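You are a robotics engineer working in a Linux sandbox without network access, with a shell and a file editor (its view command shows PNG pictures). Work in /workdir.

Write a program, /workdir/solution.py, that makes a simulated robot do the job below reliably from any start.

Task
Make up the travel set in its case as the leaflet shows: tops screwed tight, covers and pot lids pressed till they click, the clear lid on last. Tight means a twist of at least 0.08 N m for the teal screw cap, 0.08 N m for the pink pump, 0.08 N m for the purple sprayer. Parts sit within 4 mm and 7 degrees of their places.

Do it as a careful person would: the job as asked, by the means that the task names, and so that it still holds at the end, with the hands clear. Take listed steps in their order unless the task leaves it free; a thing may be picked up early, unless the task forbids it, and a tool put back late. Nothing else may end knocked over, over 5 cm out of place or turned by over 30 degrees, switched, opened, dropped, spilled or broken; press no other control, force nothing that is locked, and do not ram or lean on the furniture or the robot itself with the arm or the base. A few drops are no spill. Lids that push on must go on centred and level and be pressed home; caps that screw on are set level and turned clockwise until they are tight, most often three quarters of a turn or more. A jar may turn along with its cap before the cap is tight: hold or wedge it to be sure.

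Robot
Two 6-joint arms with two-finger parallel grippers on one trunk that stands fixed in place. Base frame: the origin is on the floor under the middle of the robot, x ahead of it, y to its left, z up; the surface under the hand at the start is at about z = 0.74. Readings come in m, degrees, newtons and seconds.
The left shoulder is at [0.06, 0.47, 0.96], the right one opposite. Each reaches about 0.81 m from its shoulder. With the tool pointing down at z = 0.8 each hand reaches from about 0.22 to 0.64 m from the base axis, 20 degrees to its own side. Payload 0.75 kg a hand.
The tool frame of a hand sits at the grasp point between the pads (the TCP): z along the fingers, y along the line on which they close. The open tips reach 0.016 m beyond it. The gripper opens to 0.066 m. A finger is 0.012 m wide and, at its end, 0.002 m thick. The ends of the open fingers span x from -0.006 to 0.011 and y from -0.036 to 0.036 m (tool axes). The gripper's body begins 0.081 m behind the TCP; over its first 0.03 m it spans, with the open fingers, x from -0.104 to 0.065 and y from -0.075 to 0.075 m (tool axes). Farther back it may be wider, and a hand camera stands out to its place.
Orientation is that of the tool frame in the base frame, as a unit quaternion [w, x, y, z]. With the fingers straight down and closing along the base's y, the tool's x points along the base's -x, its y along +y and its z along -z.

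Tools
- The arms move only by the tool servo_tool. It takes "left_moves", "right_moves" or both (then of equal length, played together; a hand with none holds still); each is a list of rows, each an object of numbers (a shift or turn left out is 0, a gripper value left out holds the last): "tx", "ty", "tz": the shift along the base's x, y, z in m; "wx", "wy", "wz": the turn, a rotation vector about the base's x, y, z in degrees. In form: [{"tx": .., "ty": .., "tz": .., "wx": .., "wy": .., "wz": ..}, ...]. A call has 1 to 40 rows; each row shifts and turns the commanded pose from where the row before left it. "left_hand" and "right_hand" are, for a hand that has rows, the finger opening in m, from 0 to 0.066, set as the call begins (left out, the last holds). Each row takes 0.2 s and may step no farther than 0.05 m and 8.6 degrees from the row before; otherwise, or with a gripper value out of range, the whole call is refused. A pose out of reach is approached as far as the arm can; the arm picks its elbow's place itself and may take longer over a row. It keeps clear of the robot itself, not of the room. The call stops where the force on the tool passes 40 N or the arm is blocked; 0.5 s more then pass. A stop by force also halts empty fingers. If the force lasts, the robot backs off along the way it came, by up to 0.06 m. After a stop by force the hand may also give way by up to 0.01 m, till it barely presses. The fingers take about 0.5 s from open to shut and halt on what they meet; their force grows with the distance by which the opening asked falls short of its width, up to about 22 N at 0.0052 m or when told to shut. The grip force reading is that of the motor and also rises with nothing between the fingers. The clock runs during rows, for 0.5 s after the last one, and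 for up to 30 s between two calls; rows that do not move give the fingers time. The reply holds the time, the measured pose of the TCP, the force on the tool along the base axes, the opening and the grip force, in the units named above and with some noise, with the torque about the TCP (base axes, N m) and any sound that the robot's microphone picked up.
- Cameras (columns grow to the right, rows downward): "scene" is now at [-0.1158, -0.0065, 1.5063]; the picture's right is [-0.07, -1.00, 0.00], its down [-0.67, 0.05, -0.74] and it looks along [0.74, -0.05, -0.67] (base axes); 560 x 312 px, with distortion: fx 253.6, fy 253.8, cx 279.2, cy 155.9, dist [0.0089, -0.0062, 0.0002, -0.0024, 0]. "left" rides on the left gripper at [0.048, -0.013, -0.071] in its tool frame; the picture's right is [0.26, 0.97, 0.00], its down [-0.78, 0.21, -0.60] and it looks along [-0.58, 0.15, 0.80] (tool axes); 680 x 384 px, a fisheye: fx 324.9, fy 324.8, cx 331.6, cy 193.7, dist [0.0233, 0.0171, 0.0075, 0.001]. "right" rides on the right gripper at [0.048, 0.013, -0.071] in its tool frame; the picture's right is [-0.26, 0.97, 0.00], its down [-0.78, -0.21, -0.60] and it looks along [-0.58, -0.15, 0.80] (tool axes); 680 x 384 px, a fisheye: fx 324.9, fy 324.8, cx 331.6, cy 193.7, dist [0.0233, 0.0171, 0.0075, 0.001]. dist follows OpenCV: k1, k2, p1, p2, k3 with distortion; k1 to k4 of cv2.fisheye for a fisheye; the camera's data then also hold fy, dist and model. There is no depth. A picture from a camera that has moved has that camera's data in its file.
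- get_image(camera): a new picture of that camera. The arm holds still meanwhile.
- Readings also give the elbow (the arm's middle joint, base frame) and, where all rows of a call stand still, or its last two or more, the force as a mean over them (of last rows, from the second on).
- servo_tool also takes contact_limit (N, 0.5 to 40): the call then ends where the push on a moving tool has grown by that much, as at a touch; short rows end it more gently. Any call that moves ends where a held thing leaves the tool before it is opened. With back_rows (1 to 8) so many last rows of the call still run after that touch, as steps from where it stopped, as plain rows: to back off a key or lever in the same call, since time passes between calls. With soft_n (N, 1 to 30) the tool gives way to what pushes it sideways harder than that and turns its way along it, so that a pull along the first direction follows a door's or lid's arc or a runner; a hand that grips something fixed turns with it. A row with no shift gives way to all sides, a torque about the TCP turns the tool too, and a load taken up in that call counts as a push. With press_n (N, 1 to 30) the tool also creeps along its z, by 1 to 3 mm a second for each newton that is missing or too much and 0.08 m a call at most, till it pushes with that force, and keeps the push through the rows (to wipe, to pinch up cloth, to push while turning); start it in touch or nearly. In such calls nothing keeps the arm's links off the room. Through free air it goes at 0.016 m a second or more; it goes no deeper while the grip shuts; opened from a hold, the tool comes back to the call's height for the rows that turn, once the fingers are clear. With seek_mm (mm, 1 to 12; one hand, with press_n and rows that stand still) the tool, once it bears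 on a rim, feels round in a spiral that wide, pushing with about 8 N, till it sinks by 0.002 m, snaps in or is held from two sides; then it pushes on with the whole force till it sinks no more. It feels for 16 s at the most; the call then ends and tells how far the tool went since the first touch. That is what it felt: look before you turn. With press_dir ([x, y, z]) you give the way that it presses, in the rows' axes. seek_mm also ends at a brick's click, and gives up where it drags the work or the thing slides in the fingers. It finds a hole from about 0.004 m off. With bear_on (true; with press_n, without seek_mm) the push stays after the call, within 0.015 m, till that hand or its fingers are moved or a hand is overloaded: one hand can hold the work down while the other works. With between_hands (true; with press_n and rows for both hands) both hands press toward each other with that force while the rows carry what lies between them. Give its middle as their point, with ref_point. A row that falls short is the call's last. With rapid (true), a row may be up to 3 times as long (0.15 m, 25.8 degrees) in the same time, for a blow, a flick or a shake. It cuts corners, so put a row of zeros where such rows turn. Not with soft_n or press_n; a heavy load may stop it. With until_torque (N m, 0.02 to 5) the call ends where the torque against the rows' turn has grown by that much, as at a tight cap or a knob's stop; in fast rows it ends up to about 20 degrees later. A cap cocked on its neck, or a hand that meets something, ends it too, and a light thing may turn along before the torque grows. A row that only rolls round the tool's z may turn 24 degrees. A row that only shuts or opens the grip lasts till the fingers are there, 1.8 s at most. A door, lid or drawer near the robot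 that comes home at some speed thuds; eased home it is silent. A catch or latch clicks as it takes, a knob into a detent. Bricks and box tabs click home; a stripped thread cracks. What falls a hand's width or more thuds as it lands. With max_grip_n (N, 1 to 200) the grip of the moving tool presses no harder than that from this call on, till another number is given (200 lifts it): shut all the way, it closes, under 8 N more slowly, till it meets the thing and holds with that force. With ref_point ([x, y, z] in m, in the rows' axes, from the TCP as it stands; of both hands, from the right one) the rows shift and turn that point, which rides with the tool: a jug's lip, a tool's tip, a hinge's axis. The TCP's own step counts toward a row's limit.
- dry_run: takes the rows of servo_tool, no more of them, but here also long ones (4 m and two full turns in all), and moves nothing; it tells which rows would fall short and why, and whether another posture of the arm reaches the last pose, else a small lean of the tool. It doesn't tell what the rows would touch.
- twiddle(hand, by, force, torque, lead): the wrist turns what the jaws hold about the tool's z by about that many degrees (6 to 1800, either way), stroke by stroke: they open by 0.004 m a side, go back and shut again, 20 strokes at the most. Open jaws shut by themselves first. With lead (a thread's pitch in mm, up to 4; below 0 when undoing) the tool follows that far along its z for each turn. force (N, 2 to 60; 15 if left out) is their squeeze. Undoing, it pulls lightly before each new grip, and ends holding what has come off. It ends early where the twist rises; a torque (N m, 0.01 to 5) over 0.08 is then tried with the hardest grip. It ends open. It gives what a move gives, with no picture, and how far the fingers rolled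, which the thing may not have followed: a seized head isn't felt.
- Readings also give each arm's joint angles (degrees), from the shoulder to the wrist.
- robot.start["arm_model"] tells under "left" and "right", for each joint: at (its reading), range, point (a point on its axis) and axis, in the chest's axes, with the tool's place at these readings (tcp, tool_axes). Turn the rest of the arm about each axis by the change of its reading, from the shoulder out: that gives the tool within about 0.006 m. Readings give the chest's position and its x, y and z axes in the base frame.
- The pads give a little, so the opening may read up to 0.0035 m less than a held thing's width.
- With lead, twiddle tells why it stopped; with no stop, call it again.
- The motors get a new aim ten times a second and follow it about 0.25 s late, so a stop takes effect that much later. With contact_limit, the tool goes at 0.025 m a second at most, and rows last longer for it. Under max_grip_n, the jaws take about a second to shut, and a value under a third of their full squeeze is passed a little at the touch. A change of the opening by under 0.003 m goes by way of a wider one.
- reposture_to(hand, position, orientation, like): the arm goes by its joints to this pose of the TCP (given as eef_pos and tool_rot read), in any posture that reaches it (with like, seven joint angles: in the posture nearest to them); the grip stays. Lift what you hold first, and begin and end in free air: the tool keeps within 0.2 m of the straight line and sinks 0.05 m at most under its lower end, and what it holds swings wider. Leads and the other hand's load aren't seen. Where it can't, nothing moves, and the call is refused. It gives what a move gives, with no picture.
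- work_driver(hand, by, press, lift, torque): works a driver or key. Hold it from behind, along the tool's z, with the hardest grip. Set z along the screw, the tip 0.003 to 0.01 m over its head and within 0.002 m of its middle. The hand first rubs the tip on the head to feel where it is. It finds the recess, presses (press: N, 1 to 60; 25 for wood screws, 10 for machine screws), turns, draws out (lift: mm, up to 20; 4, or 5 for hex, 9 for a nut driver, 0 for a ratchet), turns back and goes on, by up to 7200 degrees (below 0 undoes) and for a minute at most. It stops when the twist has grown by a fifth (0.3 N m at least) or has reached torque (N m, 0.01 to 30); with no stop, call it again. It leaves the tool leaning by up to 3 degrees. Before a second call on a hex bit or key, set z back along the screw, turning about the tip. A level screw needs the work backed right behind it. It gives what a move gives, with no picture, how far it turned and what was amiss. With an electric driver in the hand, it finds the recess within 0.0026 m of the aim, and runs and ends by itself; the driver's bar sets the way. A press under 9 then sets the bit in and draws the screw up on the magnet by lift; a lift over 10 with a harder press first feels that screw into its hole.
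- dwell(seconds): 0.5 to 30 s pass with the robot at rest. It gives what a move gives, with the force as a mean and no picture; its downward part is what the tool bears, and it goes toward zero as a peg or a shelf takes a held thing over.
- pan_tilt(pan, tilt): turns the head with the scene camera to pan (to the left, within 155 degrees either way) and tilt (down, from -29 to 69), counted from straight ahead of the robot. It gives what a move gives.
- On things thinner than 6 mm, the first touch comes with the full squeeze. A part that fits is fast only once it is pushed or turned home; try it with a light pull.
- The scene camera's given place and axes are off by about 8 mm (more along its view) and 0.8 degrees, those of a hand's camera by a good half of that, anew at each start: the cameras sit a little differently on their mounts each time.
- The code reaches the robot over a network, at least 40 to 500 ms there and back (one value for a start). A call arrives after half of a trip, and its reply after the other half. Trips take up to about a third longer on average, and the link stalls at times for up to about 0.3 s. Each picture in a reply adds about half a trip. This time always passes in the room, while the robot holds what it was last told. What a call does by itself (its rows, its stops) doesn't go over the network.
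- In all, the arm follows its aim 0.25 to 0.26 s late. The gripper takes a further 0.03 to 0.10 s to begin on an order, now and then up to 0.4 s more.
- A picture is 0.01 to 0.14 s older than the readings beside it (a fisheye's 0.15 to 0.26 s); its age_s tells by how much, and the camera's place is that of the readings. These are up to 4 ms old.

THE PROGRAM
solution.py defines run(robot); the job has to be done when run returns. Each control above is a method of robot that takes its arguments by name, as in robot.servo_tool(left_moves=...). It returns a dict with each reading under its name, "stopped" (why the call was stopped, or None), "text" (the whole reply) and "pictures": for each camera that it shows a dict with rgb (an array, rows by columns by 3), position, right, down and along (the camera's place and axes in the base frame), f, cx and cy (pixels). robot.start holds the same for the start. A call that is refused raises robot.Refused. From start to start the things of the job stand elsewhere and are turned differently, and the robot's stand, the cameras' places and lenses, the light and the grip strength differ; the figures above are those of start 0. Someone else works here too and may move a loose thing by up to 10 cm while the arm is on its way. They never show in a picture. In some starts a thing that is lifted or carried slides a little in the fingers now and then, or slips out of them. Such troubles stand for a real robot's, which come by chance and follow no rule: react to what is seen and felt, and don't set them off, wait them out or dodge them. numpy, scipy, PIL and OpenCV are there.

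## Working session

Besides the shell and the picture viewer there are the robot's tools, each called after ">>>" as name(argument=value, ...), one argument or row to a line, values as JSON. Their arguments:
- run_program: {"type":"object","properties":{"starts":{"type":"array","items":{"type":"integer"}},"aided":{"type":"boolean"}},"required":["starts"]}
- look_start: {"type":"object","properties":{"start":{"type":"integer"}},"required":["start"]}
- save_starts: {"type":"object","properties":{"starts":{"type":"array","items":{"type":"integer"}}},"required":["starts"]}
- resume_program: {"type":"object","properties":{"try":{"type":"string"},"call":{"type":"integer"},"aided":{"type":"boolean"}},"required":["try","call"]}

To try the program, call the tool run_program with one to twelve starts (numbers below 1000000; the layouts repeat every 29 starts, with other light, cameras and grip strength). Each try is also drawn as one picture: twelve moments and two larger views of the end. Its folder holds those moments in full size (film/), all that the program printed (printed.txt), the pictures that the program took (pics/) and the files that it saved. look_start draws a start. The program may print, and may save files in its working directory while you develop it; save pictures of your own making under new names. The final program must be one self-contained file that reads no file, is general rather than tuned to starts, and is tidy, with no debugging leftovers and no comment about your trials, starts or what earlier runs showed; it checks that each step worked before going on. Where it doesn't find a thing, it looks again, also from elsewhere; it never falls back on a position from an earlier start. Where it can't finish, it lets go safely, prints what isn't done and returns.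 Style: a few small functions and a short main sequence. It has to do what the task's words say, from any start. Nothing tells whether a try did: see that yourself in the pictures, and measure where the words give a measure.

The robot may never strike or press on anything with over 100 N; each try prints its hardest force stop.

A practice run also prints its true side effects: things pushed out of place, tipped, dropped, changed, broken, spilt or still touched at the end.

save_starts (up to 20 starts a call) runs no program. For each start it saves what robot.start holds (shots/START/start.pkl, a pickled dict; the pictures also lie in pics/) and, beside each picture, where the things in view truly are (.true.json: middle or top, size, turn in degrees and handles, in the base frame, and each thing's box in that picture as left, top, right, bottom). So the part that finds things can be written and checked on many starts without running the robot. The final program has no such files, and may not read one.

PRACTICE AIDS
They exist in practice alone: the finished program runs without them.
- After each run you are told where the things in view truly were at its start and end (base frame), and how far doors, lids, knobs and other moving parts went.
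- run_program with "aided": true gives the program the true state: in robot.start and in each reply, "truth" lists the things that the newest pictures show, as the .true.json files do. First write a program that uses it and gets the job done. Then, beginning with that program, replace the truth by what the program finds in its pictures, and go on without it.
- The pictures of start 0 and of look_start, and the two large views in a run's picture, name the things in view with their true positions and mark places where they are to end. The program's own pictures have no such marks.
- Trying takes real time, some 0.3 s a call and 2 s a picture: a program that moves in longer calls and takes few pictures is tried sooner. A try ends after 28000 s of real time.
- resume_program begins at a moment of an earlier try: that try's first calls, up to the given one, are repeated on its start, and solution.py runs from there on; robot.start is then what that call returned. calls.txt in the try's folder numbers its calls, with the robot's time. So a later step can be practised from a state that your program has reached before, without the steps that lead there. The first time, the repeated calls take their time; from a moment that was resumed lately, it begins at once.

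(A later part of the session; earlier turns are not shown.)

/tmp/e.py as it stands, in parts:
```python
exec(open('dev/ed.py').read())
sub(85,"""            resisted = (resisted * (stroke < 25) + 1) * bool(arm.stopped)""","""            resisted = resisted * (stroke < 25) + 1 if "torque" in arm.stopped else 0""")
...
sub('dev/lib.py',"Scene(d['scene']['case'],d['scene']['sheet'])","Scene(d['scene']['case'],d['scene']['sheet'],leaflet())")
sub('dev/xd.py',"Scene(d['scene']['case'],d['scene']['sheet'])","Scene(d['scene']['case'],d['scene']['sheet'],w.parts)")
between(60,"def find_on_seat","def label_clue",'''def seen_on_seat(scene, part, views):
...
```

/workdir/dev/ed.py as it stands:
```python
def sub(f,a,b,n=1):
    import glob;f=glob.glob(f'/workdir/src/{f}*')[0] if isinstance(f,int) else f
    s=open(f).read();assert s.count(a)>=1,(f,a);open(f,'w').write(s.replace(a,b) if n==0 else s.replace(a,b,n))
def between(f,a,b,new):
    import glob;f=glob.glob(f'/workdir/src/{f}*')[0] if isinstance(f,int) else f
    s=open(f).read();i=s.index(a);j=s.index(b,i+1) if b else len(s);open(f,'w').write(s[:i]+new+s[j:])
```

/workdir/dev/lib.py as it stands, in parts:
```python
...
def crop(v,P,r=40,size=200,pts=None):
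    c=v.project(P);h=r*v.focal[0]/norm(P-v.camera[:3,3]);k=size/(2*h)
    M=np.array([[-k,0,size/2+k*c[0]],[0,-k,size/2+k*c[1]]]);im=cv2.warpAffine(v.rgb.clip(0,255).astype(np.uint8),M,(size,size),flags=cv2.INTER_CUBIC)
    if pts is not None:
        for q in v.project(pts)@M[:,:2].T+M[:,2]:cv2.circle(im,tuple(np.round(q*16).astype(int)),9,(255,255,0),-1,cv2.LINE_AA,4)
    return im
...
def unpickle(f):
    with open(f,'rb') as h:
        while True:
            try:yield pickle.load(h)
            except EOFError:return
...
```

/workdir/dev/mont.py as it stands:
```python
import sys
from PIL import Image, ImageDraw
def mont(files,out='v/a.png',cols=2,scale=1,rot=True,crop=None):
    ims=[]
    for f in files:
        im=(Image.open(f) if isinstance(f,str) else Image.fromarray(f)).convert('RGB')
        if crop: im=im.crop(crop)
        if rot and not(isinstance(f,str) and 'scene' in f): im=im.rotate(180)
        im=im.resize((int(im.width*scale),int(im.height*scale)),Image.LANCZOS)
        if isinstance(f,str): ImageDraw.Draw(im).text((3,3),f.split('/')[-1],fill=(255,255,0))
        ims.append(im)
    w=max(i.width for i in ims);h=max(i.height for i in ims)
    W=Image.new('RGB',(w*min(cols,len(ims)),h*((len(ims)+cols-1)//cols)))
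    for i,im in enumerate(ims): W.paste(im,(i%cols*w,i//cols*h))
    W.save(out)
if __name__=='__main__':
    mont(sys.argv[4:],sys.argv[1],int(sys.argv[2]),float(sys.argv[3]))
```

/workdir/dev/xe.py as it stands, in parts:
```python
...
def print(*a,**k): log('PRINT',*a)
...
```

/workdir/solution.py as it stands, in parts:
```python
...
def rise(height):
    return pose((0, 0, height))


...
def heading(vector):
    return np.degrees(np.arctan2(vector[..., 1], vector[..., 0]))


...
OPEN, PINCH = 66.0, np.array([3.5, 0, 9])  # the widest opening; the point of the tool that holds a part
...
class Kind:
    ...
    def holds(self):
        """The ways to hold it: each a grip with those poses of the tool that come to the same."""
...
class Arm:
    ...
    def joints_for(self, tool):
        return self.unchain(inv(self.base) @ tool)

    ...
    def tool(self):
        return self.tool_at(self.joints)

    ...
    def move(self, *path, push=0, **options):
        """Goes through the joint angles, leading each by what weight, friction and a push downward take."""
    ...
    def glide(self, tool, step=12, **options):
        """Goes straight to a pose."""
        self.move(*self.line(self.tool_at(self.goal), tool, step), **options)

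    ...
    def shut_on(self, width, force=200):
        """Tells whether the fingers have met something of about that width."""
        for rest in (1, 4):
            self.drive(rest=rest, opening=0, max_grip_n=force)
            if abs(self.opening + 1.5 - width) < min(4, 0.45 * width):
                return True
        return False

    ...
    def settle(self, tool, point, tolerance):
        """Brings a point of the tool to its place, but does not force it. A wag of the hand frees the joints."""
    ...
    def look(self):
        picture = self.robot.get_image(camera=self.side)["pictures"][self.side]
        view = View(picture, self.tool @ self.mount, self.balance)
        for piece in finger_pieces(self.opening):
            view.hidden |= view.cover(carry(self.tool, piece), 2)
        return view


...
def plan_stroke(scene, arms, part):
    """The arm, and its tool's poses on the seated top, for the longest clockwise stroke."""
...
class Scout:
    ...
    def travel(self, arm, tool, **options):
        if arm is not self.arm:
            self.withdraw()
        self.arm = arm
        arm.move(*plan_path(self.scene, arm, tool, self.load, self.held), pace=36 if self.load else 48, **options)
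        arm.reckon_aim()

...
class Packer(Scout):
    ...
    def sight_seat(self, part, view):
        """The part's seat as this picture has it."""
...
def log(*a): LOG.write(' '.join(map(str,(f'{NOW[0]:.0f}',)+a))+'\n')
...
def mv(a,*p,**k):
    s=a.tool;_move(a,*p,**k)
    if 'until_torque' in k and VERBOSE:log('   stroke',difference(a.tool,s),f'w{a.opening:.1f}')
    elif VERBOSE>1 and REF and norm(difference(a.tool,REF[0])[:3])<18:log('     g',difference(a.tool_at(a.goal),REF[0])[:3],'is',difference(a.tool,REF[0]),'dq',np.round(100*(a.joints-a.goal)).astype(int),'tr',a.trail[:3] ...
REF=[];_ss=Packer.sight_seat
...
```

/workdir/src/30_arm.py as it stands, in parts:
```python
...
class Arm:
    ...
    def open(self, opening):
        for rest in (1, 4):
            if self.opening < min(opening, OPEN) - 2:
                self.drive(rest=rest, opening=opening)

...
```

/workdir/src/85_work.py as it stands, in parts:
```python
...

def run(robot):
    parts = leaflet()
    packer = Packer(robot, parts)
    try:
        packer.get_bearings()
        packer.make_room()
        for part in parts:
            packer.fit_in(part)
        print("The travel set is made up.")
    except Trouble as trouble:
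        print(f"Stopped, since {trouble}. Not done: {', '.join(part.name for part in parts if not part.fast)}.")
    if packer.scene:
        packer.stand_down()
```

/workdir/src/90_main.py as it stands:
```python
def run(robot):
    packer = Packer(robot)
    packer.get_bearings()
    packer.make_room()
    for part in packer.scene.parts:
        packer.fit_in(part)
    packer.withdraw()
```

>>> run_program(
  starts=[0,1,5,6],
  aided=true,
)

```text
start 0: the program crashed; ended at 0 s after 0 calls; force stops 0; side effects: none; picture: runs/037_start0/film.png
truly, at the start (base frame, m): teal travel bottle middle [0.463, 0.438, 0.79], turned -80.0 degrees; pink travel bottle middle [0.629, 0.371, 0.79], turned 167.0 degrees; purple travel bottle middle [0.366, 0.158, 0.79], turned 123.0 degrees; yellow travel pot middle [0.434, 0.204, 0.768], turned 174.0 degrees; green travel pot middle [0.432, 0.115, 0.768], turned 75.0 degrees; clear case lid middle [0.586, 0.262, 0.816], turned -177.0 degrees; teal screw cap middle [0.45, -0.252, 0.757], turned 24.0 degrees; pink pump middle [0.424, -0.205, 0.76], turned 66.0 degrees; purple sprayer middle [0.419, -0.029, 0.76], turned 45.0 degrees; pink pump cover middle [0.518, -0.069, 0.762], turned -24.0 degrees; purple sprayer cover middle [0.376, -0.214, 0.762], turned 103.0 degrees; yellow pot lid middle [0.513, -0.252, 0.756], turned -134.0 degrees; green pot lid middle [0.646, -0.121, 0.756], turned -42.0 degrees; brown felt board middle [0.505, 0.068, 0.771], turned -90.0 degrees; travel case middle [0.545, 0.068, 0.764], turned -90.0 degrees
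truly, at the end (base frame, m): teal travel bottle middle [0.463, 0.438, 0.79], turned -80.0 degrees; pink travel bottle middle [0.629, 0.371, 0.79], turned 167.0 degrees; purple travel bottle middle [0.366, 0.158, 0.79], turned 123.0 degrees; yellow travel pot middle [0.434, 0.204, 0.768], turned 174.0 degrees; green travel pot middle [0.432, 0.115, 0.768], turned 75.0 degrees; clear case lid middle [0.586, 0.262, 0.816], turned -177.0 degrees; teal screw cap middle [0.45, -0.252, 0.757], turned 24.0 degrees; pink pump middle [0.424, -0.205, 0.76], turned 66.0 degrees; purple sprayer middle [0.419, -0.029, 0.76], turned 45.0 degrees; pink pump cover middle [0.518, -0.069, 0.762], turned -24.0 degrees; purple sprayer cover middle [0.376, -0.214, 0.762], turned 103.0 degrees; yellow pot lid middle [0.513, -0.252, 0.756], turned -134.0 degrees; green pot lid middle [0.646, -0.121, 0.756], turned -42.0 degrees; brown felt board middle [0.505, 0.068, 0.771], turned -90.0 degrees; travel case middle [0.545, 0.068, 0.764], turned -90.0 degrees
Traceback (most recent call last):
  File "solution.py", line 1983, in run
    try:_run(spy)
        ~~~~^^^^^
  File "solution.py", line 1858, in run
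    packer = Packer(robot)
TypeError: Scout.__init__() missing 1 required positional argument: 'parts'

start 1: the program crashed; ended at 0 s after 0 calls; force stops 0; side effects: none; picture: runs/037_start1/film.png
truly, at the start (base frame, m): teal travel bottle middle [0.312, 0.193, 0.79], turned -43.0 degrees; pink travel bottle middle [0.332, 0.396, 0.79], turned -73.0 degrees; purple travel bottle middle [0.694, 0.281, 0.757], turned 7.0 degrees; yellow travel pot middle [0.378, -0.203, 0.768], turned 96.0 degrees; green travel pot middle [0.327, 0.273, 0.768], turned -18.0 degrees; clear case lid middle [0.447, 0.435, 0.814], turned -101.0 degrees; teal screw cap middle [0.318, 0.126, 0.757], turned 96.0 degrees; pink pump middle [0.653, -0.12, 0.752], turned 36.0 degrees; purple sprayer middle [0.642, -0.22, 0.758], turned -155.0 degrees; pink pump cover middle [0.597, -0.294, 0.762], turned -152.0 degrees; purple sprayer cover middle [0.438, -0.109, 0.762], turned -176.0 degrees; yellow pot lid middle [0.344, 0.03, 0.756], turned 173.0 degrees; green pot lid middle [0.455, -0.378, 0.752], turned -100.0 degrees; travel case middle [0.495, 0.018, 0.764], turned -90.0 degrees; brown felt board middle [0.455, 0.018, 0.771], turned -90.0 degrees
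truly, at the end (base frame, m): teal travel bottle middle [0.312, 0.193, 0.79], turned -43.0 degrees; pink travel bottle middle [0.332, 0.396, 0.79], turned -73.0 degrees; purple travel bottle middle [0.694, 0.281, 0.757], turned 7.0 degrees; yellow travel pot middle [0.378, -0.203, 0.768], turned 96.0 degrees; green travel pot middle [0.327, 0.273, 0.768], turned -18.0 degrees; clear case lid middle [0.447, 0.435, 0.814], turned -101.0 degrees; teal screw cap middle [0.318, 0.126, 0.757], turned 96.0 degrees; pink pump middle [0.653, -0.12, 0.752], turned 36.0 degrees; purple sprayer middle [0.642, -0.22, 0.758], turned -155.0 degrees; pink pump cover middle [0.597, -0.294, 0.762], turned -152.0 degrees; purple sprayer cover middle [0.438, -0.109, 0.762], turned -176.0 degrees; yellow pot lid middle [0.344, 0.03, 0.756], turned 173.0 degrees; green pot lid middle [0.455, -0.378, 0.752], turned -100.0 degrees; travel case middle [0.495, 0.018, 0.764], turned -90.0 degrees; brown felt board middle [0.455, 0.018, 0.771], turned -90.0 degrees
Traceback (most recent call last):
  File "solution.py", line 1983, in run
    try:_run(spy)
        ~~~~^^^^^
  File "solution.py", line 1858, in run
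    packer = Packer(robot)
TypeError: Scout.__init__() missing 1 required positional argument: 'parts'

start 5: the program crashed; ended at 0 s after 0 calls; force stops 0; side effects: none; picture: runs/037_start5/film.png
truly, at the start (base frame, m): teal travel bottle middle [0.531, 0.146, 0.79], turned -91.0 degrees; pink travel bottle middle [0.311, 0.336, 0.79], turned 175.0 degrees; purple travel bottle middle [0.358, 0.433, 0.782], turned 7.0 degrees; yellow travel pot middle [0.572, 0.226, 0.768], turned 162.0 degrees; green travel pot middle [0.393, 0.295, 0.768], turned -72.0 degrees; clear case lid middle [0.521, 0.372, 0.816], turned -69.0 degrees; teal screw cap middle [0.399, -0.032, 0.757], turned 151.0 degrees; pink pump middle [0.328, -0.118, 0.76], turned 130.0 degrees; purple sprayer middle [0.596, -0.044, 0.76], turned 40.0 degrees; pink pump cover middle [0.31, -0.281, 0.762], turned 171.0 degrees; purple sprayer cover middle [0.434, -0.238, 0.762], turned 13.0 degrees; yellow pot lid middle [0.554, -0.354, 0.756], turned -85.0 degrees; green pot lid middle [0.309, -0.051, 0.756], turned 63.0 degrees; brown felt board middle [0.455, 0.018, 0.771], turned -90.0 degrees; travel case middle [0.495, 0.018, 0.764], turned -90.0 degrees
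truly, at the end (base frame, m): teal travel bottle middle [0.531, 0.146, 0.79], turned -91.0 degrees; pink travel bottle middle [0.311, 0.336, 0.79], turned 175.0 degrees; purple travel bottle middle [0.358, 0.433, 0.782], turned 7.0 degrees; yellow travel pot middle [0.572, 0.226, 0.768], turned 162.0 degrees; green travel pot middle [0.393, 0.295, 0.768], turned -72.0 degrees; clear case lid middle [0.521, 0.372, 0.816], turned -69.0 degrees; teal screw cap middle [0.399, -0.032, 0.757], turned 151.0 degrees; pink pump middle [0.328, -0.118, 0.76], turned 130.0 degrees; purple sprayer middle [0.596, -0.044, 0.76], turned 40.0 degrees; pink pump cover middle [0.31, -0.281, 0.762], turned 171.0 degrees; purple sprayer cover middle [0.434, -0.238, 0.762], turned 13.0 degrees; yellow pot lid middle [0.554, -0.354, 0.756], turned -85.0 degrees; green pot lid middle [0.309, -0.051, 0.756], turned 63.0 degrees; brown felt board middle [0.455, 0.018, 0.771], turned -90.0 degrees; travel case middle [0.495, 0.018, 0.764], turned -90.0 degrees
Traceback (most recent call last):
  File "solution.py", line 1983, in run
    try:_run(spy)
        ~~~~^^^^^
  File "solution.py", line 1858, in run
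    packer = Packer(robot)
TypeError: Scout.__init__() missing 1 required positional argument: 'parts'

start 6: the program crashed; ended at 0 s after 0 calls; force stops 0; side effects: none; picture: runs/037_start6/film.png
truly, at the start (base frame, m): teal travel bottle middle [0.31, 0.252, 0.79], turned 29.0 degrees; pink travel bottle middle [0.355, 0.521, 0.757], turned 18.0 degrees; purple travel bottle middle [0.308, 0.18, 0.79], turned -39.0 degrees; yellow travel pot middle [0.313, -0.071, 0.768], turned -142.0 degrees; green travel pot middle [0.412, 0.254, 0.768], turned -165.0 degrees; clear case lid middle [0.536, 0.415, 0.816], turned 65.0 degrees; pink pump middle [0.481, -0.357, 0.753], turned -144.0 degrees; purple sprayer middle [0.615, 0.067, 0.758], turned -3.0 degrees; pink pump cover middle [0.464, -0.085, 0.762], turned 81.0 degrees; purple sprayer cover middle [0.35, -0.333, 0.754], turned 111.0 degrees; yellow pot lid middle [0.556, -0.308, 0.756], turned -176.0 degrees; green pot lid middle [0.6, -0.116, 0.756], turned 109.0 degrees; travel case middle [0.495, 0.068, 0.764], turned -90.0 degrees; brown felt board middle [0.455, 0.068, 0.771], turned -90.0 degrees
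truly, at the end (base frame, m): teal travel bottle middle [0.31, 0.252, 0.79], turned 29.0 degrees; pink travel bottle middle [0.355, 0.521, 0.757], turned 18.0 degrees; purple travel bottle middle [0.308, 0.18, 0.79], turned -39.0 degrees; yellow travel pot middle [0.313, -0.071, 0.768], turned -142.0 degrees; green travel pot middle [0.412, 0.254, 0.768], turned -165.0 degrees; clear case lid middle [0.536, 0.415, 0.816], turned 65.0 degrees; pink pump middle [0.481, -0.357, 0.753], turned -144.0 degrees; purple sprayer middle [0.615, 0.067, 0.758], turned -3.0 degrees; pink pump cover middle [0.464, -0.085, 0.762], turned 81.0 degrees; purple sprayer cover middle [0.35, -0.333, 0.754], turned 111.0 degrees; yellow pot lid middle [0.556, -0.308, 0.756], turned -176.0 degrees; green pot lid middle [0.6, -0.116, 0.756], turned 109.0 degrees; travel case middle [0.495, 0.068, 0.764], turned -90.0 degrees; brown felt board middle [0.455, 0.068, 0.771], turned -90.0 degrees
Traceback (most recent call last):
  File "solution.py", line 1983, in run
    try:_run(spy)
        ~~~~^^^^^
  File "solution.py", line 1858, in run
    packer = Packer(robot)
TypeError: Scout.__init__() missing 1 required positional argument: 'parts'
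```

```bash
cd /workdir && python - <<'E'
exec(open('dev/ed.py').read())
s=open('src/85_work.py').read();i=s.index('def run(robot)');open('src/90_main.py','w').write(s[i:]);open('src/85_work.py','w').write(s[:i])
t=open('/tmp/e.py').read();t=t[t.index("sub('dev/xd.py'"):].replace("sub('dev/xd.py'","sub('dev/xe.py'");exec(t)
E
dev/mk 1; tail -22 src/85_work.py; cat src/90_main.py; grep -n "confirm\|seen_on_seat" src/*.py; python -m pyflakes --version 2>/dev/null
```

```text
                    if not transfer:
                        break
                    self.carry_out(transfer)

    def fit_in(self, part):
        for _ in range(14):
            try:
                self.advance(part)
            except Trouble as trouble:
                print(f"A setback with the {part.name}: {trouble}.")
            if part.fast:
                return
        raise Trouble(f"the {part.name} could not be fitted")

    def stand_down(self):
        """Takes the hand clear of the work."""
        for _ in range(3):
            with suppress(Trouble):
                self.withdraw()
                return self.arm.open(OPEN)


def run(robot):
    parts = leaflet()
    packer = Packer(robot, parts)
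    try:
        packer.get_bearings()
        packer.make_room()
        for part in parts:
            packer.fit_in(part)
        print("The travel set is made up.")
    except Trouble as trouble:
        print(f"Stopped, since {trouble}. Not done: {', '.join(part.name for part in parts if not part.fast)}.")
    if packer.scene:
        packer.stand_down()
src/60_scene.py:229:def seen_on_seat(scene, part, views):
src/80_look.py:92:                part.place = seen_on_seat(self.scene, part, views)
src/85_work.py:139:        self.confirm(part)
src/85_work.py:141:    def confirm(self, part):
src/85_work.py:143:        if seen_on_seat(self.scene, part, [self.arm.look()]) is None:
src/85_work.py:145:            if seen_on_seat(self.scene, part, self.look_round(part.middle)) is None:
```

>>> run_program(
  starts=[0,1,5,6],
  aided=true,
)

```text
start 0: the program ran to its end; ended at 1550 s after 1008 calls; force stops 0; side effects: none; picture: runs/038_start0/film.png
truly, at the start (base frame, m): teal travel bottle middle [0.463, 0.438, 0.79], turned -80.0 degrees; pink travel bottle middle [0.629, 0.371, 0.79], turned 167.0 degrees; purple travel bottle middle [0.366, 0.158, 0.79], turned 123.0 degrees; yellow travel pot middle [0.434, 0.204, 0.768], turned 174.0 degrees; green travel pot middle [0.432, 0.115, 0.768], turned 75.0 degrees; clear case lid middle [0.586, 0.262, 0.816], turned -177.0 degrees; teal screw cap middle [0.45, -0.252, 0.757], turned 24.0 degrees; pink pump middle [0.424, -0.205, 0.76], turned 66.0 degrees; purple sprayer middle [0.419, -0.029, 0.76], turned 45.0 degrees; pink pump cover middle [0.518, -0.069, 0.762], turned -24.0 degrees; purple sprayer cover middle [0.376, -0.214, 0.762], turned 103.0 degrees; yellow pot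 lid middle [0.513, -0.252, 0.756], turned -134.0 degrees; green pot lid middle [0.646, -0.121, 0.756], turned -42.0 degrees; brown felt board middle [0.505, 0.068, 0.771], turned -90.0 degrees; travel case middle [0.545, 0.068, 0.764], turned -90.0 degrees
truly, at the end (base frame, m): teal travel bottle middle [0.572, 0.125, 0.796], turned -90.0 degrees; pink travel bottle middle [0.569, 0.069, 0.796], turned -93.0 degrees; purple travel bottle middle [0.568, 0.014, 0.796], turned -93.0 degrees; yellow travel pot middle [0.515, 0.103, 0.786], turned 101.0 degrees; green travel pot middle [0.512, 0.039, 0.786], turned 162.0 degrees; clear case lid middle [0.543, 0.07, 0.832], turned 87.0 degrees; teal screw cap middle [0.572, 0.125, 0.832], turned 156.0 degrees; pink pump middle [0.569, 0.069, 0.82], turned 119.0 degrees; purple sprayer middle [0.568, 0.014, 0.82], turned 166.0 degrees; pink pump cover middle [0.569, 0.069, 0.855], turned 25.0 degrees; purple sprayer cover middle [0.568, 0.014, 0.855], turned 46.0 degrees; yellow pot lid middle [0.515, 0.103, 0.805], turned -130.0 degrees; green pot lid middle [0.512, 0.039, 0.805], turned -36.0 degrees

start 1: the program ran to its end; ended at 1455 s after 1049 calls; force stops 0; side effects: none; picture: runs/038_start1/film.png
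truly, at the start (base frame, m): teal travel bottle middle [0.312, 0.193, 0.79], turned -43.0 degrees; pink travel bottle middle [0.332, 0.396, 0.79], turned -73.0 degrees; purple travel bottle middle [0.694, 0.281, 0.757], turned 7.0 degrees; yellow travel pot middle [0.378, -0.203, 0.768], turned 96.0 degrees; green travel pot middle [0.327, 0.273, 0.768], turned -18.0 degrees; clear case lid middle [0.447, 0.435, 0.814], turned -101.0 degrees; teal screw cap middle [0.318, 0.126, 0.757], turned 96.0 degrees; pink pump middle [0.653, -0.12, 0.752], turned 36.0 degrees; purple sprayer middle [0.642, -0.22, 0.758], turned -155.0 degrees; pink pump cover middle [0.597, -0.294, 0.762], turned -152.0 degrees; purple sprayer cover middle [0.438, -0.109, 0.762], turned -176.0 degrees; yellow pot lid middle [0.344, 0.03, 0.756], turned 173.0 degrees; green pot lid middle [0.455, -0.378, 0.752], turned -100.0 degrees; travel case middle [0.495, 0.018, 0.764], turned -90.0 degrees; brown felt board middle [0.455, 0.018, 0.771], turned -90.0 degrees
truly, at the end (base frame, m): teal travel bottle middle [0.52, 0.072, 0.796], turned -102.0 degrees; pink travel bottle middle [0.508, 0.017, 0.796], turned -103.0 degrees; purple travel bottle middle [0.494, -0.037, 0.796], turned -103.0 degrees; yellow travel pot middle [0.46, 0.059, 0.786], turned 34.0 degrees; green travel pot middle [0.446, -0.002, 0.786], turned -48.0 degrees; clear case lid middle [0.481, 0.023, 0.832], turned 77.0 degrees; teal screw cap middle [0.52, 0.072, 0.832], turned 52.0 degrees; pink pump middle [0.508, 0.017, 0.82], turned 180.0 degrees; purple sprayer middle [0.494, -0.037, 0.82], turned -11.0 degrees; pink pump cover middle [0.508, 0.017, 0.855], turned 45.0 degrees; purple sprayer cover middle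 [0.494, -0.037, 0.855], turned 157.0 degrees; yellow pot lid middle [0.46, 0.059, 0.805], turned -164.0 degrees; green pot lid middle [0.446, -0.002, 0.805], turned 11.0 degrees
truly, parts that move: pedal bin lid turns from 0 (shut) to 94 (open) degrees: -0 at the start, -0 to -0 on the way, -0 at the end

start 5: the program ran to its end; ended at 1235 s after 830 calls; force stops 0; side effects: none; picture: runs/038_start5/film.png
truly, at the start (base frame, m): teal travel bottle middle [0.531, 0.146, 0.79], turned -91.0 degrees; pink travel bottle middle [0.311, 0.336, 0.79], turned 175.0 degrees; purple travel bottle middle [0.358, 0.433, 0.782], turned 7.0 degrees; yellow travel pot middle [0.572, 0.226, 0.768], turned 162.0 degrees; green travel pot middle [0.393, 0.295, 0.768], turned -72.0 degrees; clear case lid middle [0.521, 0.372, 0.816], turned -69.0 degrees; teal screw cap middle [0.399, -0.032, 0.757], turned 151.0 degrees; pink pump middle [0.328, -0.118, 0.76], turned 130.0 degrees; purple sprayer middle [0.596, -0.044, 0.76], turned 40.0 degrees; pink pump cover middle [0.31, -0.281, 0.762], turned 171.0 degrees; purple sprayer cover middle [0.434, -0.238, 0.762], turned 13.0 degrees; yellow pot lid middle [0.554, -0.354, 0.756], turned -85.0 degrees; green pot lid middle [0.309, -0.051, 0.756], turned 63.0 degrees; brown felt board middle [0.455, 0.018, 0.771], turned -90.0 degrees; travel case middle [0.495, 0.018, 0.764], turned -90.0 degrees
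truly, at the end (base frame, m): teal travel bottle middle [0.523, 0.073, 0.796], turned -91.0 degrees; pink travel bottle middle [0.522, 0.017, 0.796], turned -90.0 degrees; purple travel bottle middle [0.52, -0.039, 0.796], turned -91.0 degrees; yellow travel pot middle [0.467, 0.051, 0.786], turned 69.0 degrees; green travel pot middle [0.465, -0.013, 0.786], turned -103.0 degrees; clear case lid middle [0.495, 0.018, 0.832], turned -92.0 degrees; teal screw cap middle [0.523, 0.073, 0.832], turned 146.0 degrees; pink pump middle [0.522, 0.017, 0.82], turned -178.0 degrees; purple sprayer middle [0.52, -0.039, 0.82], turned 57.0 degrees; pink pump cover middle [0.522, 0.017, 0.855], turned -125.0 degrees; purple sprayer cover middle [0.52, -0.039, 0.855], turned -18.0 degrees; yellow pot lid middle [0.467, 0.051, 0.805], turned -102.0 degrees; green pot lid middle [0.465, -0.013, 0.805], turned -51.0 degrees
truly, parts that move: pedal bin lid turns from 0 (shut) to 94 (open) degrees: -0 at the start, -0 to -0 on the way, -0 at the end

start 6: the program ran to its end; ended at 1114 s after 740 calls; force stops 0; side effects: none; picture: runs/038_start6/film.png
truly, at the start (base frame, m): teal travel bottle middle [0.31, 0.252, 0.79], turned 29.0 degrees; pink travel bottle middle [0.355, 0.521, 0.757], turned 18.0 degrees; purple travel bottle middle [0.308, 0.18, 0.79], turned -39.0 degrees; yellow travel pot middle [0.313, -0.071, 0.768], turned -142.0 degrees; green travel pot middle [0.412, 0.254, 0.768], turned -165.0 degrees; clear case lid middle [0.536, 0.415, 0.816], turned 65.0 degrees; pink pump middle [0.481, -0.357, 0.753], turned -144.0 degrees; purple sprayer middle [0.615, 0.067, 0.758], turned -3.0 degrees; pink pump cover middle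 [0.464, -0.085, 0.762], turned 81.0 degrees; purple sprayer cover middle [0.35, -0.333, 0.754], turned 111.0 degrees; yellow pot lid middle [0.556, -0.308, 0.756], turned -176.0 degrees; green pot lid middle [0.6, -0.116, 0.756], turned 109.0 degrees; travel case middle [0.495, 0.068, 0.764], turned -90.0 degrees; brown felt board middle [0.455, 0.068, 0.771], turned -90.0 degrees
truly, at the end (base frame, m): teal travel bottle middle [0.534, 0.125, 0.796], turned -95.0 degrees; pink travel bottle middle [0.355, 0.521, 0.757], turned 18.0 degrees; purple travel bottle middle [0.524, 0.014, 0.796], turned -95.0 degrees; yellow travel pot middle [0.477, 0.106, 0.786], turned -97.0 degrees; green travel pot middle [0.47, 0.042, 0.786], turned 118.0 degrees; clear case lid middle [0.503, 0.072, 0.832], turned -96.0 degrees; teal screw cap middle [0.534, 0.125, 0.832], turned 30.0 degrees; pink pump middle [0.481, -0.357, 0.753], turned -144.0 degrees; purple sprayer middle [0.524, 0.014, 0.82], turned -97.0 degrees; pink pump cover middle [0.464, -0.085, 0.762], turned 81.0 degrees; purple sprayer cover middle [0.524, 0.014, 0.855], turned -139.0 degrees; yellow pot lid middle [0.477, 0.106, 0.805], turned 24.0 degrees; green pot lid middle [0.47, 0.042, 0.805], turned 90.0 degrees
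```

```bash
cd /workdir; dev/sm; for d in runs/038*; do grep -hE "onseat|OFFSEAT" $d/log.txt | sed -E 's/ +/ /g; s/\[ /[/g; s/ \]/]/g' | awk '{print}' | cut -d' ' -f3- | sed -E 's/#[0-9]+ //' | cut -c1-46 | tr '\n' ';'; echo; done
```

```text
--- runs/038_start0
327 sink False [-0.1 0.4 32.1 0.4 -0.5 0.2]
1110 PRINT A setback with the pink cover: the pink cover is not where it was.
1297 sink False [0.9 0 8.4 -0.3 0 -0]
1546 PRINT The travel set is made up.
1550 end cpu 49
--- runs/038_start1
904 PRINT A setback with the pink cover: stopped in row 10 (right hand): the held thing left the tool; the commanded pose is now the measured one.
976 sink False [0.1 0.3 23.2 0 -0.2 -0.6]
991 sink False [1.3 1.5 22.9 0.6 -0.2 0.1]
1008 sink False [-0.4 0.5 22.9 -0.2 -0.4 -0.1]
1021 sink False [1.4 0.8 23.4 0.2 -0.3 -0.3]
1035 sink False [1.5 0.5 23.1 0.2 -0.3 0]
1054 sink False [-0.5 -1.1 23.5 -0.3 0 0.3]
1074 PRINT A setback with the pink cover: the pink cover does not go into its place.
1451 PRINT The travel set is made up.
1454 end cpu 68
--- runs/038_start5
296 sink False [1.4 1.6 22.6 0.3 -0.6 0.6]
1230 PRINT The travel set is made up.
1235 end cpu 50
--- runs/038_start6
166 sink False [0.4 -1.3 22.3 -0.6 0.1 0.4]
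192 PRINT A setback with the pink bottle: no place to look from.
211 PRINT A setback with the pink bottle: no place to look from.
235 PRINT A setback with the pink bottle: no place to look from.
259 PRINT A setback with the pink bottle: no place to look from.
283 PRINT A setback with the pink bottle: no place to look from.
307 PRINT A setback with the pink bottle: no place to look from.
331 PRINT A setback with the pink bottle: no place to look from.
355 PRINT A setback with the pink bottle: no place to look from.
355 PRINT A setback with the pink bottle: dev limit.
355 FAILED the pink bottle could not be fitted
410 OFFSEAT purple bottle #88 1.00/101 [4.6 0.6 -1.4 0.1 -1.3 -0.3]
597 SKIPPED pink pump
813 SKIPPED pink cover
1110 PRINT The travel set is made up.
1114 end cpu 61
teal bottle 1.00/94 [2.5 0.5 -1.5 0.2 -0.9 1.];pink bottle 0.90/91 [1.9 -1.6 -0.4 -0.2 -0.2 -;purple bottle 0.91/74 [2.8 -2.4 -0.8 -1.5 -1. ;teal screw cap 1.00/57 [1.5 -0.2 4.9 0.2 -0.8 ;pink pump 0.98/91 [-0.6 1.8 5.4 -0.1 -0.3 0.];purple sprayer 0.98/57 [-0.3 0.5 5. 0.5 -0.6 -;pink cover 1.00/74 [0.4 -0.2 0.2 0.3 0.7 -0.];purple cover 1.00/76 [0.5 0.7 0.2 -0.9 0.8 0.];yellow pot 0.98/63 [-0. 0.1 -1.1 -0.7 -0.1 -0.;green pot 1.00/64 [0.5 0.4 -0.5 -0.2 0.1 0.];yellow pot lid 1.00/62 [-0.5 0.4 -0.9 1.4 1.1 ;green pot lid 1.00/62 [0.4 -0.4 -1.8 -1.2 -0.9;clear lid 0.96/412 [-0. 0.2 -1.2 0. -0.1 -0.1];
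teal bottle 0.87/75 [2.8 0.1 1.4 -0.6 -0.7 -0.;pink bottle 1.00/86 [-0.3 0.1 -0.2 0.1 -0.1 0.;purple bottle 0.98/118 [0.5 1.8 0.2 0.3 0.2 -0;teal screw cap 0.98/48 [-0.4 1.2 4.1 0.5 -0.2 ;pink pump 0.84/121 [0.4 0.2 5.7 -1.4 -0.1 0.];purple sprayer 1.00/144 [1. 0.3 5.5 -3.9 -1.2 ;pink cover 1.00/77 [1.1 0.2 0.8 0. 0.2 -0.];purple cover 1.00/73 [1.3 1.3 -0.6 0.3 0.3 -0.;yellow pot 0.91/67 [0.3 -0.6 -0.6 1. -2.3 -0.];green pot 0.94/68 [-0.9 -1.3 -0.6 0.8 2.4 0.];yellow pot lid 0.97/62 [-0.5 -1.9 -0.5 2. 0.5 ;green pot lid 1.00/65 [0.6 -0.6 -0.6 1.9 1.6 0;clear lid 0.98/392 [0.4 -0.7 -1.1 -0. -0.1 0.1;
teal bottle 1.00/94 [2.9 0.2 -1.7 0.3 -1. 0.2];pink bottle 1.00/104 [2.7 -0.3 -0.9 0.2 -0.9 0;purple bottle 1.00/82 [0.1 0.7 -1.5 0.1 -0.6 -;teal screw cap 1.00/51 [-0.1 0.9 4.5 0.7 -0.4 ;pink pump 1.00/129 [0.7 -0.7 5.5 -4.2 0.2 0.];purple sprayer 0.84/52 [-0.4 0.3 4.7 -0.1 -0.3;pink cover 1.00/78 [0.9 -0.4 0.3 -0.5 1.1 -0.];purple cover 0.96/69 [1.1 0.6 -0.7 0.1 -0.5 -0;yellow pot 0.91/60 [0.6 0.6 -0.7 0. 0.9 0.];green pot 1.00/75 [-0.4 0.2 -1.2 -0.5 0.7 0.];yellow pot lid 0.92/59 [1.7 0.8 -1.2 -0. -0.5 ;green pot lid 1.00/64 [0.2 0.9 -1.2 0.8 0.5 0.;clear lid 0.98/285 [0.9 -0.1 -1.1 -0.2 -0.1 -0;
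teal bottle 1.00/79 [1.1 -0.1 -2.9 0.9 -0.2 -0;purple bottle 1.00/101 [4.6 0.6 -1.4 0.1 -1.3 ;purple bottle 0.90/303 [0.6 -0.6 0.6 -0.3 -0.1;teal screw cap 1.00/40 [0.3 0. 5.7 -1.3 0.8 -0;purple sprayer 1.00/42 [2. -0.5 5. -0.4 -0.5 -;purple cover 0.99/67 [0.6 1.1 -0.4 0.8 0.1 0.];yellow pot 0.97/61 [-0.2 -0.7 -1.2 -2.8 0.3 0.;green pot 1.00/63 [1.9 -1.1 -1.3 -0.6 -1.6 0.];yellow pot lid 1.00/56 [0.3 -0.5 -1.5 -0.3 1. ;green pot lid 1.00/85 [-0. -0.6 -1.7 -1.1 0.1 ;clear lid 0.91/394 [1. 0.6 -0.9 0.1 -0.1 -0.2];
```

```bash
cd /workdir && python -c "
from PIL import Image
im=Image.open('runs/038_start1/film.png');print(im.size)
w,h=im.size;im.crop((0,int(h*0.58),w,h)).save('v/a.png')"; ls runs/038_start1/film | tr '\n' ' '; CAP=60000 dev/lg 150 '038_start1' | awk '$1>=880 && $1<=1150' | grep -vE "path|sight_seat|sink|check_hold" | head -50; CAP=60000 dev/lg 90 '038_start1' 'stroke|==.*(cap|pump|spray)' | tr '\n' ';'
```

```text
(1280, 1000)
00_0s.png 01_45s.png 02_86s.png 03_158s.png 04_221s.png 05_351s.png 06_500s.png 07_724s.png 08_861s.png 09_1061s.png 10_1240s.png 11_1455s.png 881 == pink cover call 562
881 pick pink cover R17 a30 l30>30 c9
884 refit #113 [3 -2.9 -2.7 0.3 0.5 0] 0.82/93 ERR [1.2 0.6 -0] t0/0
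886 refit #114 [0 0.1 0 0 0 0] 0.88/98 ERR [1.1 0.7 0] t0/0
894 !! stopped in row 10 (right hand): the held thing left the tool; the commanded pose is now the measured one
894 recover 
899 find_case_again 
904 PRINT A setback with the pink cover: stopped in row 10 (right hand): the held thing left the tool; the commanded pose is now the measured one.
904 == pink cover call 577
904 search 
904 look_round [470.9 -211.5 865.2]
916 take_stock cpu 49
916 look_round [391.9 -342.5 768]
927 look_round [390.5 -345.1 762]
940 pick pink cover R17 a30 l30>30 c9
944 refit #128 [0.3 0.7 -1.4 0.4 -0.3 0] 1.00/112 ERR [1.7 0.9 0] t0/180
946 refit #129 [0.1 0.2 0 0 0 0] 1.00/112 ERR [1.8 1.1 0] t0/180
1055 recover 
1056 set_down 
1070 find_case_again 
1074 PRINT A setback with the pink cover: the pink cover does not go into its place.
1074 == pink cover call 729
1074 search 
1074 look_round [385.8 -345.6 761.2]
1087 take_stock cpu 53
1087 pick pink cover R17 a-120 l60>30 c24 @348,-314,t90
1103 refit #143 [0.3 0.1 -0.5 0.1 0.3 -0] 1.00/112 ERR [1.2 -0.1 -0.5] t180/180
1105 refit #144 [-0.1 0 -0.1 0.1 0.1 -0] 0.99/111 ERR [1.1 0 -0.6] t180/180
1110 set_down 
1122 == pink cover call 755
1122 pick pink cover R17 a60 l30>60 c11
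1130 refit #147 [2.5 1.8 -0.9 -0.2 -0.2 -1.6] 1.00/111 ERR [1.5 -0.3 -0.2] t90/90
1132 refit #148 [-0.1 0.2 0 0 0 0.4] 1.00/111 ERR [1.6 -0.1 -0.2] t90/90
304 == teal screw cap call 208;338 == teal screw cap call 236;351 stroke [4.1 3.1 -0.1 -0.4 0.4 -149.9] w24.2;367 stroke [0.2 2.7 -1.2 0.6 -0.4 -150.1] w24.4;383 stroke [1.3 2.6 -0.7 0 -0.1 -150.1] w24.9;400 stroke [0.9 3.3 -0.8 0.9 -0.6 -150.2] w25.0;418 stroke [1.6 1.2 -1.4 1 -0.8 -132.5] w25.0;431 stroke [-0.6 0.6 0.3 -0.7 0.4 -18.3] w24.3;438 == pink pump call 286;479 == pink pump call 310;528 == pink pump call 353;550 stroke [2.6 2.1 -1.2 0 -0.3 -113.6] w24.0;566 stroke [2.5 4.7 -0.1 -0.3 1 -113.6] w24.4;580 stroke [1.6 0.5 -1.3 0.5 -0.6 -114.1] w24.8;595 stroke [3 2.3 -1.2 0.5 -0.5 -114] w24.4;609 stroke [2 2.4 -1.1 -0.1 0 -114.1] w24.8;623 stroke [0.8 1.9 -1.4 0.2 -0.3 -114.6] w24.9;636 stroke [0.7 0.6 -0.1 -0.1 -0.3 -44.3] w24.0;645 stroke [-3.1 2 4.8 0 1 -13.1] w23.8;652 == purple sprayer call 424;688 == purple sprayer call 443;736 == purple sprayer call 483;750 stroke [-2 1.5 -0.8 -0.2 0.4 -137.8] w24.8;768 stroke [-3.1 1.7 -5.3 0 0.8 -138.2] w24.7;786 stroke [-2.7 3.1 -1 0.5 0.4 -138.3] w24.5;801 stroke [-3.9 2 -1.5 0.7 0.4 -138.1] w24.3;817 stroke [-1.7 1.1 -1 1 0.3 -138.3] w24.8;832 stroke [-1.6 0.5 2.9 -0.1 0 -31.6] w24.8;842 stroke [-6.2 2.7 3.2 -0.2 -0.2 -20.1] w23.9;
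```

View /workdir/v/a.png

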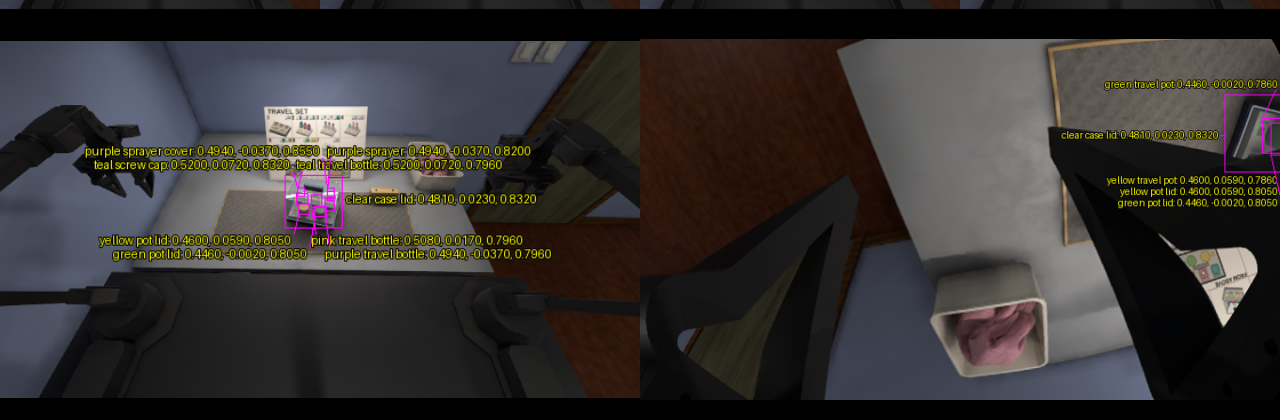

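```bash
cd /workdir && cat > dev/k3.py <<'E'
exec(open('dev/lib.py').read())
for d in sorted(glob.glob('runs/'+sys.argv[1])):
    o=[];last=None
    for i,x in enumerate(unpickle(d+'/looks.pkl'),1):
        T={t['name']:t for t in x['truth'] or ()};c=T.get('travel case')
        if not c:continue
        v=np.r_[np.array(c['centre'][:2])*1000,c['yaw']]
        if last is None:last=v
        if abs(v-last).max()>0.9:o.append(f"#{i}c{x['n']}:{v[0]-last[0]:.0f},{v[1]-last[1]:.0f},{v[2]-last[2]:.1f}");last=v
    print(d,' '.join(o))
E
python dev/k3.py '038*'; grep == runs/038_start6/log.txt | cut -d' ' -f3- | tr '\n' ';'
```

```text
runs/038_start0 #56c179:1,0,0.0 #78c319:-1,0,0.0 #79c331:0,1,0.0 #80c343:-1,0,-1.0 #89c418:0,1,0.0 #96c479:0,0,-1.0 #122c668:-1,0,-1.0 #146c808:0,0,1.0 #151c828:0,0,-1.0
runs/038_start1 #72c286:-7,3,-4.0 #91c424:-3,5,-8.0 #108c537:0,-1,2.0 #109c546:-4,-2,-3.0 #112c556:0,1,0.0 #161c875:0,-1,0.0 #166c918:-1,0,0.0 #171c956:1,0,0.0
runs/038_start5 #102c552:0,0,-1.0 #122c692:-1,0,0.0 #127c730:1,0,0.0
runs/038_start6 #109c355:-2,1,-2.0 #119c422:1,0,0.0 #121c434:1,0,1.0 #123c453:1,0,0.0 #128c494:6,3,-5.0
teal bottle call 80;pink bottle call 125;pink bottle call 128;pink bottle call 139;pink bottle call 150;pink bottle call 161;pink bottle call 172;pink bottle call 183;pink bottle call 194;purple bottle call 205;teal screw cap call 258;teal screw cap call 276;teal screw cap call 304;purple sprayer call 355;purple sprayer call 373;purple sprayer call 422;purple cover call 494;yellow pot call 540;green pot call 573;yellow pot lid call 606;yellow pot lid call 623;green pot lid call 653;clear lid call 684;
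```

```bash
cd /workdir && dev/mk 1 "('038_start1',424)" "lambda s,p: exp(s)" && cat >> solution.py <<'E'
def exp(s):
    part=s.parts[4];arm,holds=plan_stroke(s.scene,s.arms,part)
    s.travel(arm, part.place @ holds[0] @ rise(-45), opening=OPEN, rest=2)
    centre=s.sight_seat(part,arm.look());path=arm.joints_for(centre@holds)
    arm.glide(centre@holds[0],opening=42);arm.move(*path[1:5]);arm.settle(centre@holds[4],PINCH,1)
    def rep(tag):
        r=s.robot.dwell(seconds=1.0);arm.look();log(tag,np.round(r[arm.side+'_torque'],3).tolist(),r[arm.side+'_ft_force'],'lag6 %.2f'%(arm.aim-arm.reading)[5],'yaw %.1f'%heading(arm.tool[:,0]),TRUTH['travel case']['yaw'],TRUTH['pink pump']['yaw'],TRUTH['pink travel bottle']['yaw'],TRUTH['pink pump']['centre'])
    rep('open')
    for q in np.linspace(path[4],path[5],3)[1:]:arm.move(q);rep('free')
    arm.shut_on(26,force=16);rep('shut')
    for q in np.linspace(path[5],path[8],13)[1:]:arm.move(q);rep('turn')
    arm.open(42);rep('open')
    raise SystemExit
E
```

```text
(no output)
```

>>> resume_program(
  try="038_start1",
  call=424,
  aided=true,
)

```text
start 1: the program ran to its end; ended at 710 s after 55 calls; force stops 0; side effects: none; picture: runs/039_start1/film.png
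truly, at the start (base frame, m): teal travel bottle middle [0.312, 0.193, 0.79], turned -43.0 degrees; pink travel bottle middle [0.332, 0.396, 0.79], turned -73.0 degrees; purple travel bottle middle [0.694, 0.281, 0.757], turned 7.0 degrees; yellow travel pot middle [0.378, -0.203, 0.768], turned 96.0 degrees; green travel pot middle [0.327, 0.273, 0.768], turned -18.0 degrees; clear case lid middle [0.447, 0.435, 0.814], turned -101.0 degrees; teal screw cap middle [0.318, 0.126, 0.757], turned 96.0 degrees; pink pump middle [0.653, -0.12, 0.752], turned 36.0 degrees; purple sprayer middle [0.642, -0.22, 0.758], turned -155.0 degrees; pink pump cover middle [0.597, -0.294, 0.762], turned -152.0 degrees; purple sprayer cover middle [0.438, -0.109, 0.762], turned -176.0 degrees; yellow pot lid middle [0.344, 0.03, 0.756], turned 173.0 degrees; green pot lid middle [0.455, -0.378, 0.752], turned -100.0 degrees; travel case middle [0.495, 0.018, 0.764], turned -90.0 degrees; brown felt board middle [0.455, 0.018, 0.771], turned -90.0 degrees
truly, at the end (base frame, m): teal travel bottle middle [0.522, 0.075, 0.796], turned -101.0 degrees; pink travel bottle middle [0.511, 0.02, 0.796], turned -105.0 degrees; purple travel bottle middle [0.5, -0.035, 0.796], turned -102.0 degrees; yellow travel pot middle [0.378, -0.203, 0.768], turned 96.0 degrees; green travel pot middle [0.327, 0.273, 0.768], turned -18.0 degrees; clear case lid middle [0.447, 0.436, 0.814], turned -101.0 degrees; teal screw cap middle [0.522, 0.075, 0.832], turned 53.0 degrees; pink pump middle [0.511, 0.02, 0.82], turned 178.0 degrees; purple sprayer middle [0.642, -0.22, 0.758], turned -155.0 degrees; purple sprayer cover middle [0.438, -0.109, 0.762], turned -176.0 degrees; yellow pot lid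 middle [0.344, 0.03, 0.756], turned 173.0 degrees; green pot lid middle [0.455, -0.379, 0.752], turned -100.0 degrees; travel case middle [0.484, 0.026, 0.764], turned -102.0 degrees; brown felt board middle [0.455, 0.018, 0.771], turned -90.0 degrees; travel set leaflet middle [0.774, 0.018, 0.873], turned -88.0 degrees
truly, parts that move: pedal bin lid turns from 0 (shut) to 94 (open) degrees: -0 at the start, -0 to -0 on the way, -0 at the end
```

```bash
cd /workdir && dev/lg 170
```

```text
0 == teal bottle call 424
659 sight_seat [-0.9 0.8 0.4 0.1 0 0.1] 0.99/135 0.66/33
665 open [-0.01, 0.03, 0.05] [2.4, -3.2, -0.9] lag6 -0.39 yaw 168.6 -102.0 -179.0 -102.0 [0.51, 0.021, 0.82]
668 free [0.01, -0.01, 0.03] [3.7, -4.6, -1.1] lag6 -1.11 yaw 165.2 -102.0 -179.0 -102.0 [0.51, 0.021, 0.82]
671 free [0.06, 0.04, 0.02] [3.0, -4.2, -1.9] lag6 -0.74 yaw 162.5 -102.0 -179.0 -102.0 [0.51, 0.021, 0.82]
674 shut [-0.01, 0.03, -0.01] [2.4, -4.4, 0.1] lag6 -0.54 yaw 162.2 -102.0 -179.0 -102.0 [0.511, 0.022, 0.821]
677 turn [0.0, 0.0, 0.06] [3.6, -4.0, 0.1] lag6 -0.59 yaw 160.6 -102.0 179.0 -104.0 [0.51, 0.021, 0.82]
679 turn [0.03, -0.04, 0.15] [4.1, -5.7, 0.7] lag6 -0.74 yaw 159.4 -102.0 178.0 -105.0 [0.511, 0.021, 0.82]
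682 turn [0.0, 0.09, 0.18] [2.9, -4.6, -0.1] lag6 -1.09 yaw 158.2 -102.0 178.0 -105.0 [0.511, 0.021, 0.82]
685 turn [0.04, -0.02, 0.15] [2.5, -5.1, -1.3] lag6 -0.54 yaw 156.3 -102.0 177.0 -105.0 [0.511, 0.021, 0.82]
688 turn [-0.03, -0.05, 0.1] [3.4, -4.7, 0.0] lag6 -1.39 yaw 155.0 -102.0 177.0 -105.0 [0.511, 0.021, 0.82]
690 turn [0.04, -0.03, 0.15] [3.5, -5.0, 0.6] lag6 -0.94 yaw 153.4 -102.0 177.0 -105.0 [0.511, 0.02, 0.82]
693 turn [0.01, 0.01, 0.12] [3.7, -4.7, 0.1] lag6 -1.29 yaw 151.8 -102.0 177.0 -105.0 [0.511, 0.02, 0.82]
696 turn [-0.06, -0.02, 0.07] [1.9, -1.6, -0.1] lag6 -0.94 yaw 150.1 -102.0 177.0 -105.0 [0.511, 0.02, 0.82]
698 turn [-0.09, -0.05, 0.01] [1.1, -1.2, -0.3] lag6 -0.49 yaw 148.5 -102.0 178.0 -105.0 [0.511, 0.02, 0.82]
701 turn [0.01, -0.03, 0.07] [2.3, -3.8, 0.4] lag6 -1.04 yaw 147.5 -102.0 177.0 -105.0 [0.511, 0.02, 0.82]
704 turn [0.04, 0.02, 0.1] [2.9, -3.8, -0.9] lag6 -0.99 yaw 145.8 -102.0 177.0 -105.0 [0.511, 0.02, 0.82]
706 turn [0.01, 0.02, 0.13] [2.8, -3.8, -0.3] lag6 -0.74 yaw 144.5 -102.0 177.0 -105.0 [0.511, 0.02, 0.82]
709 open [-0.03, 0.02, 0.02] [1.3, -1.3, -1.4] lag6 -0.64 yaw 144.1 -102.0 178.0 -105.0 [0.511, 0.02, 0.82]
709 ENDED 
709 end cpu 5
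```

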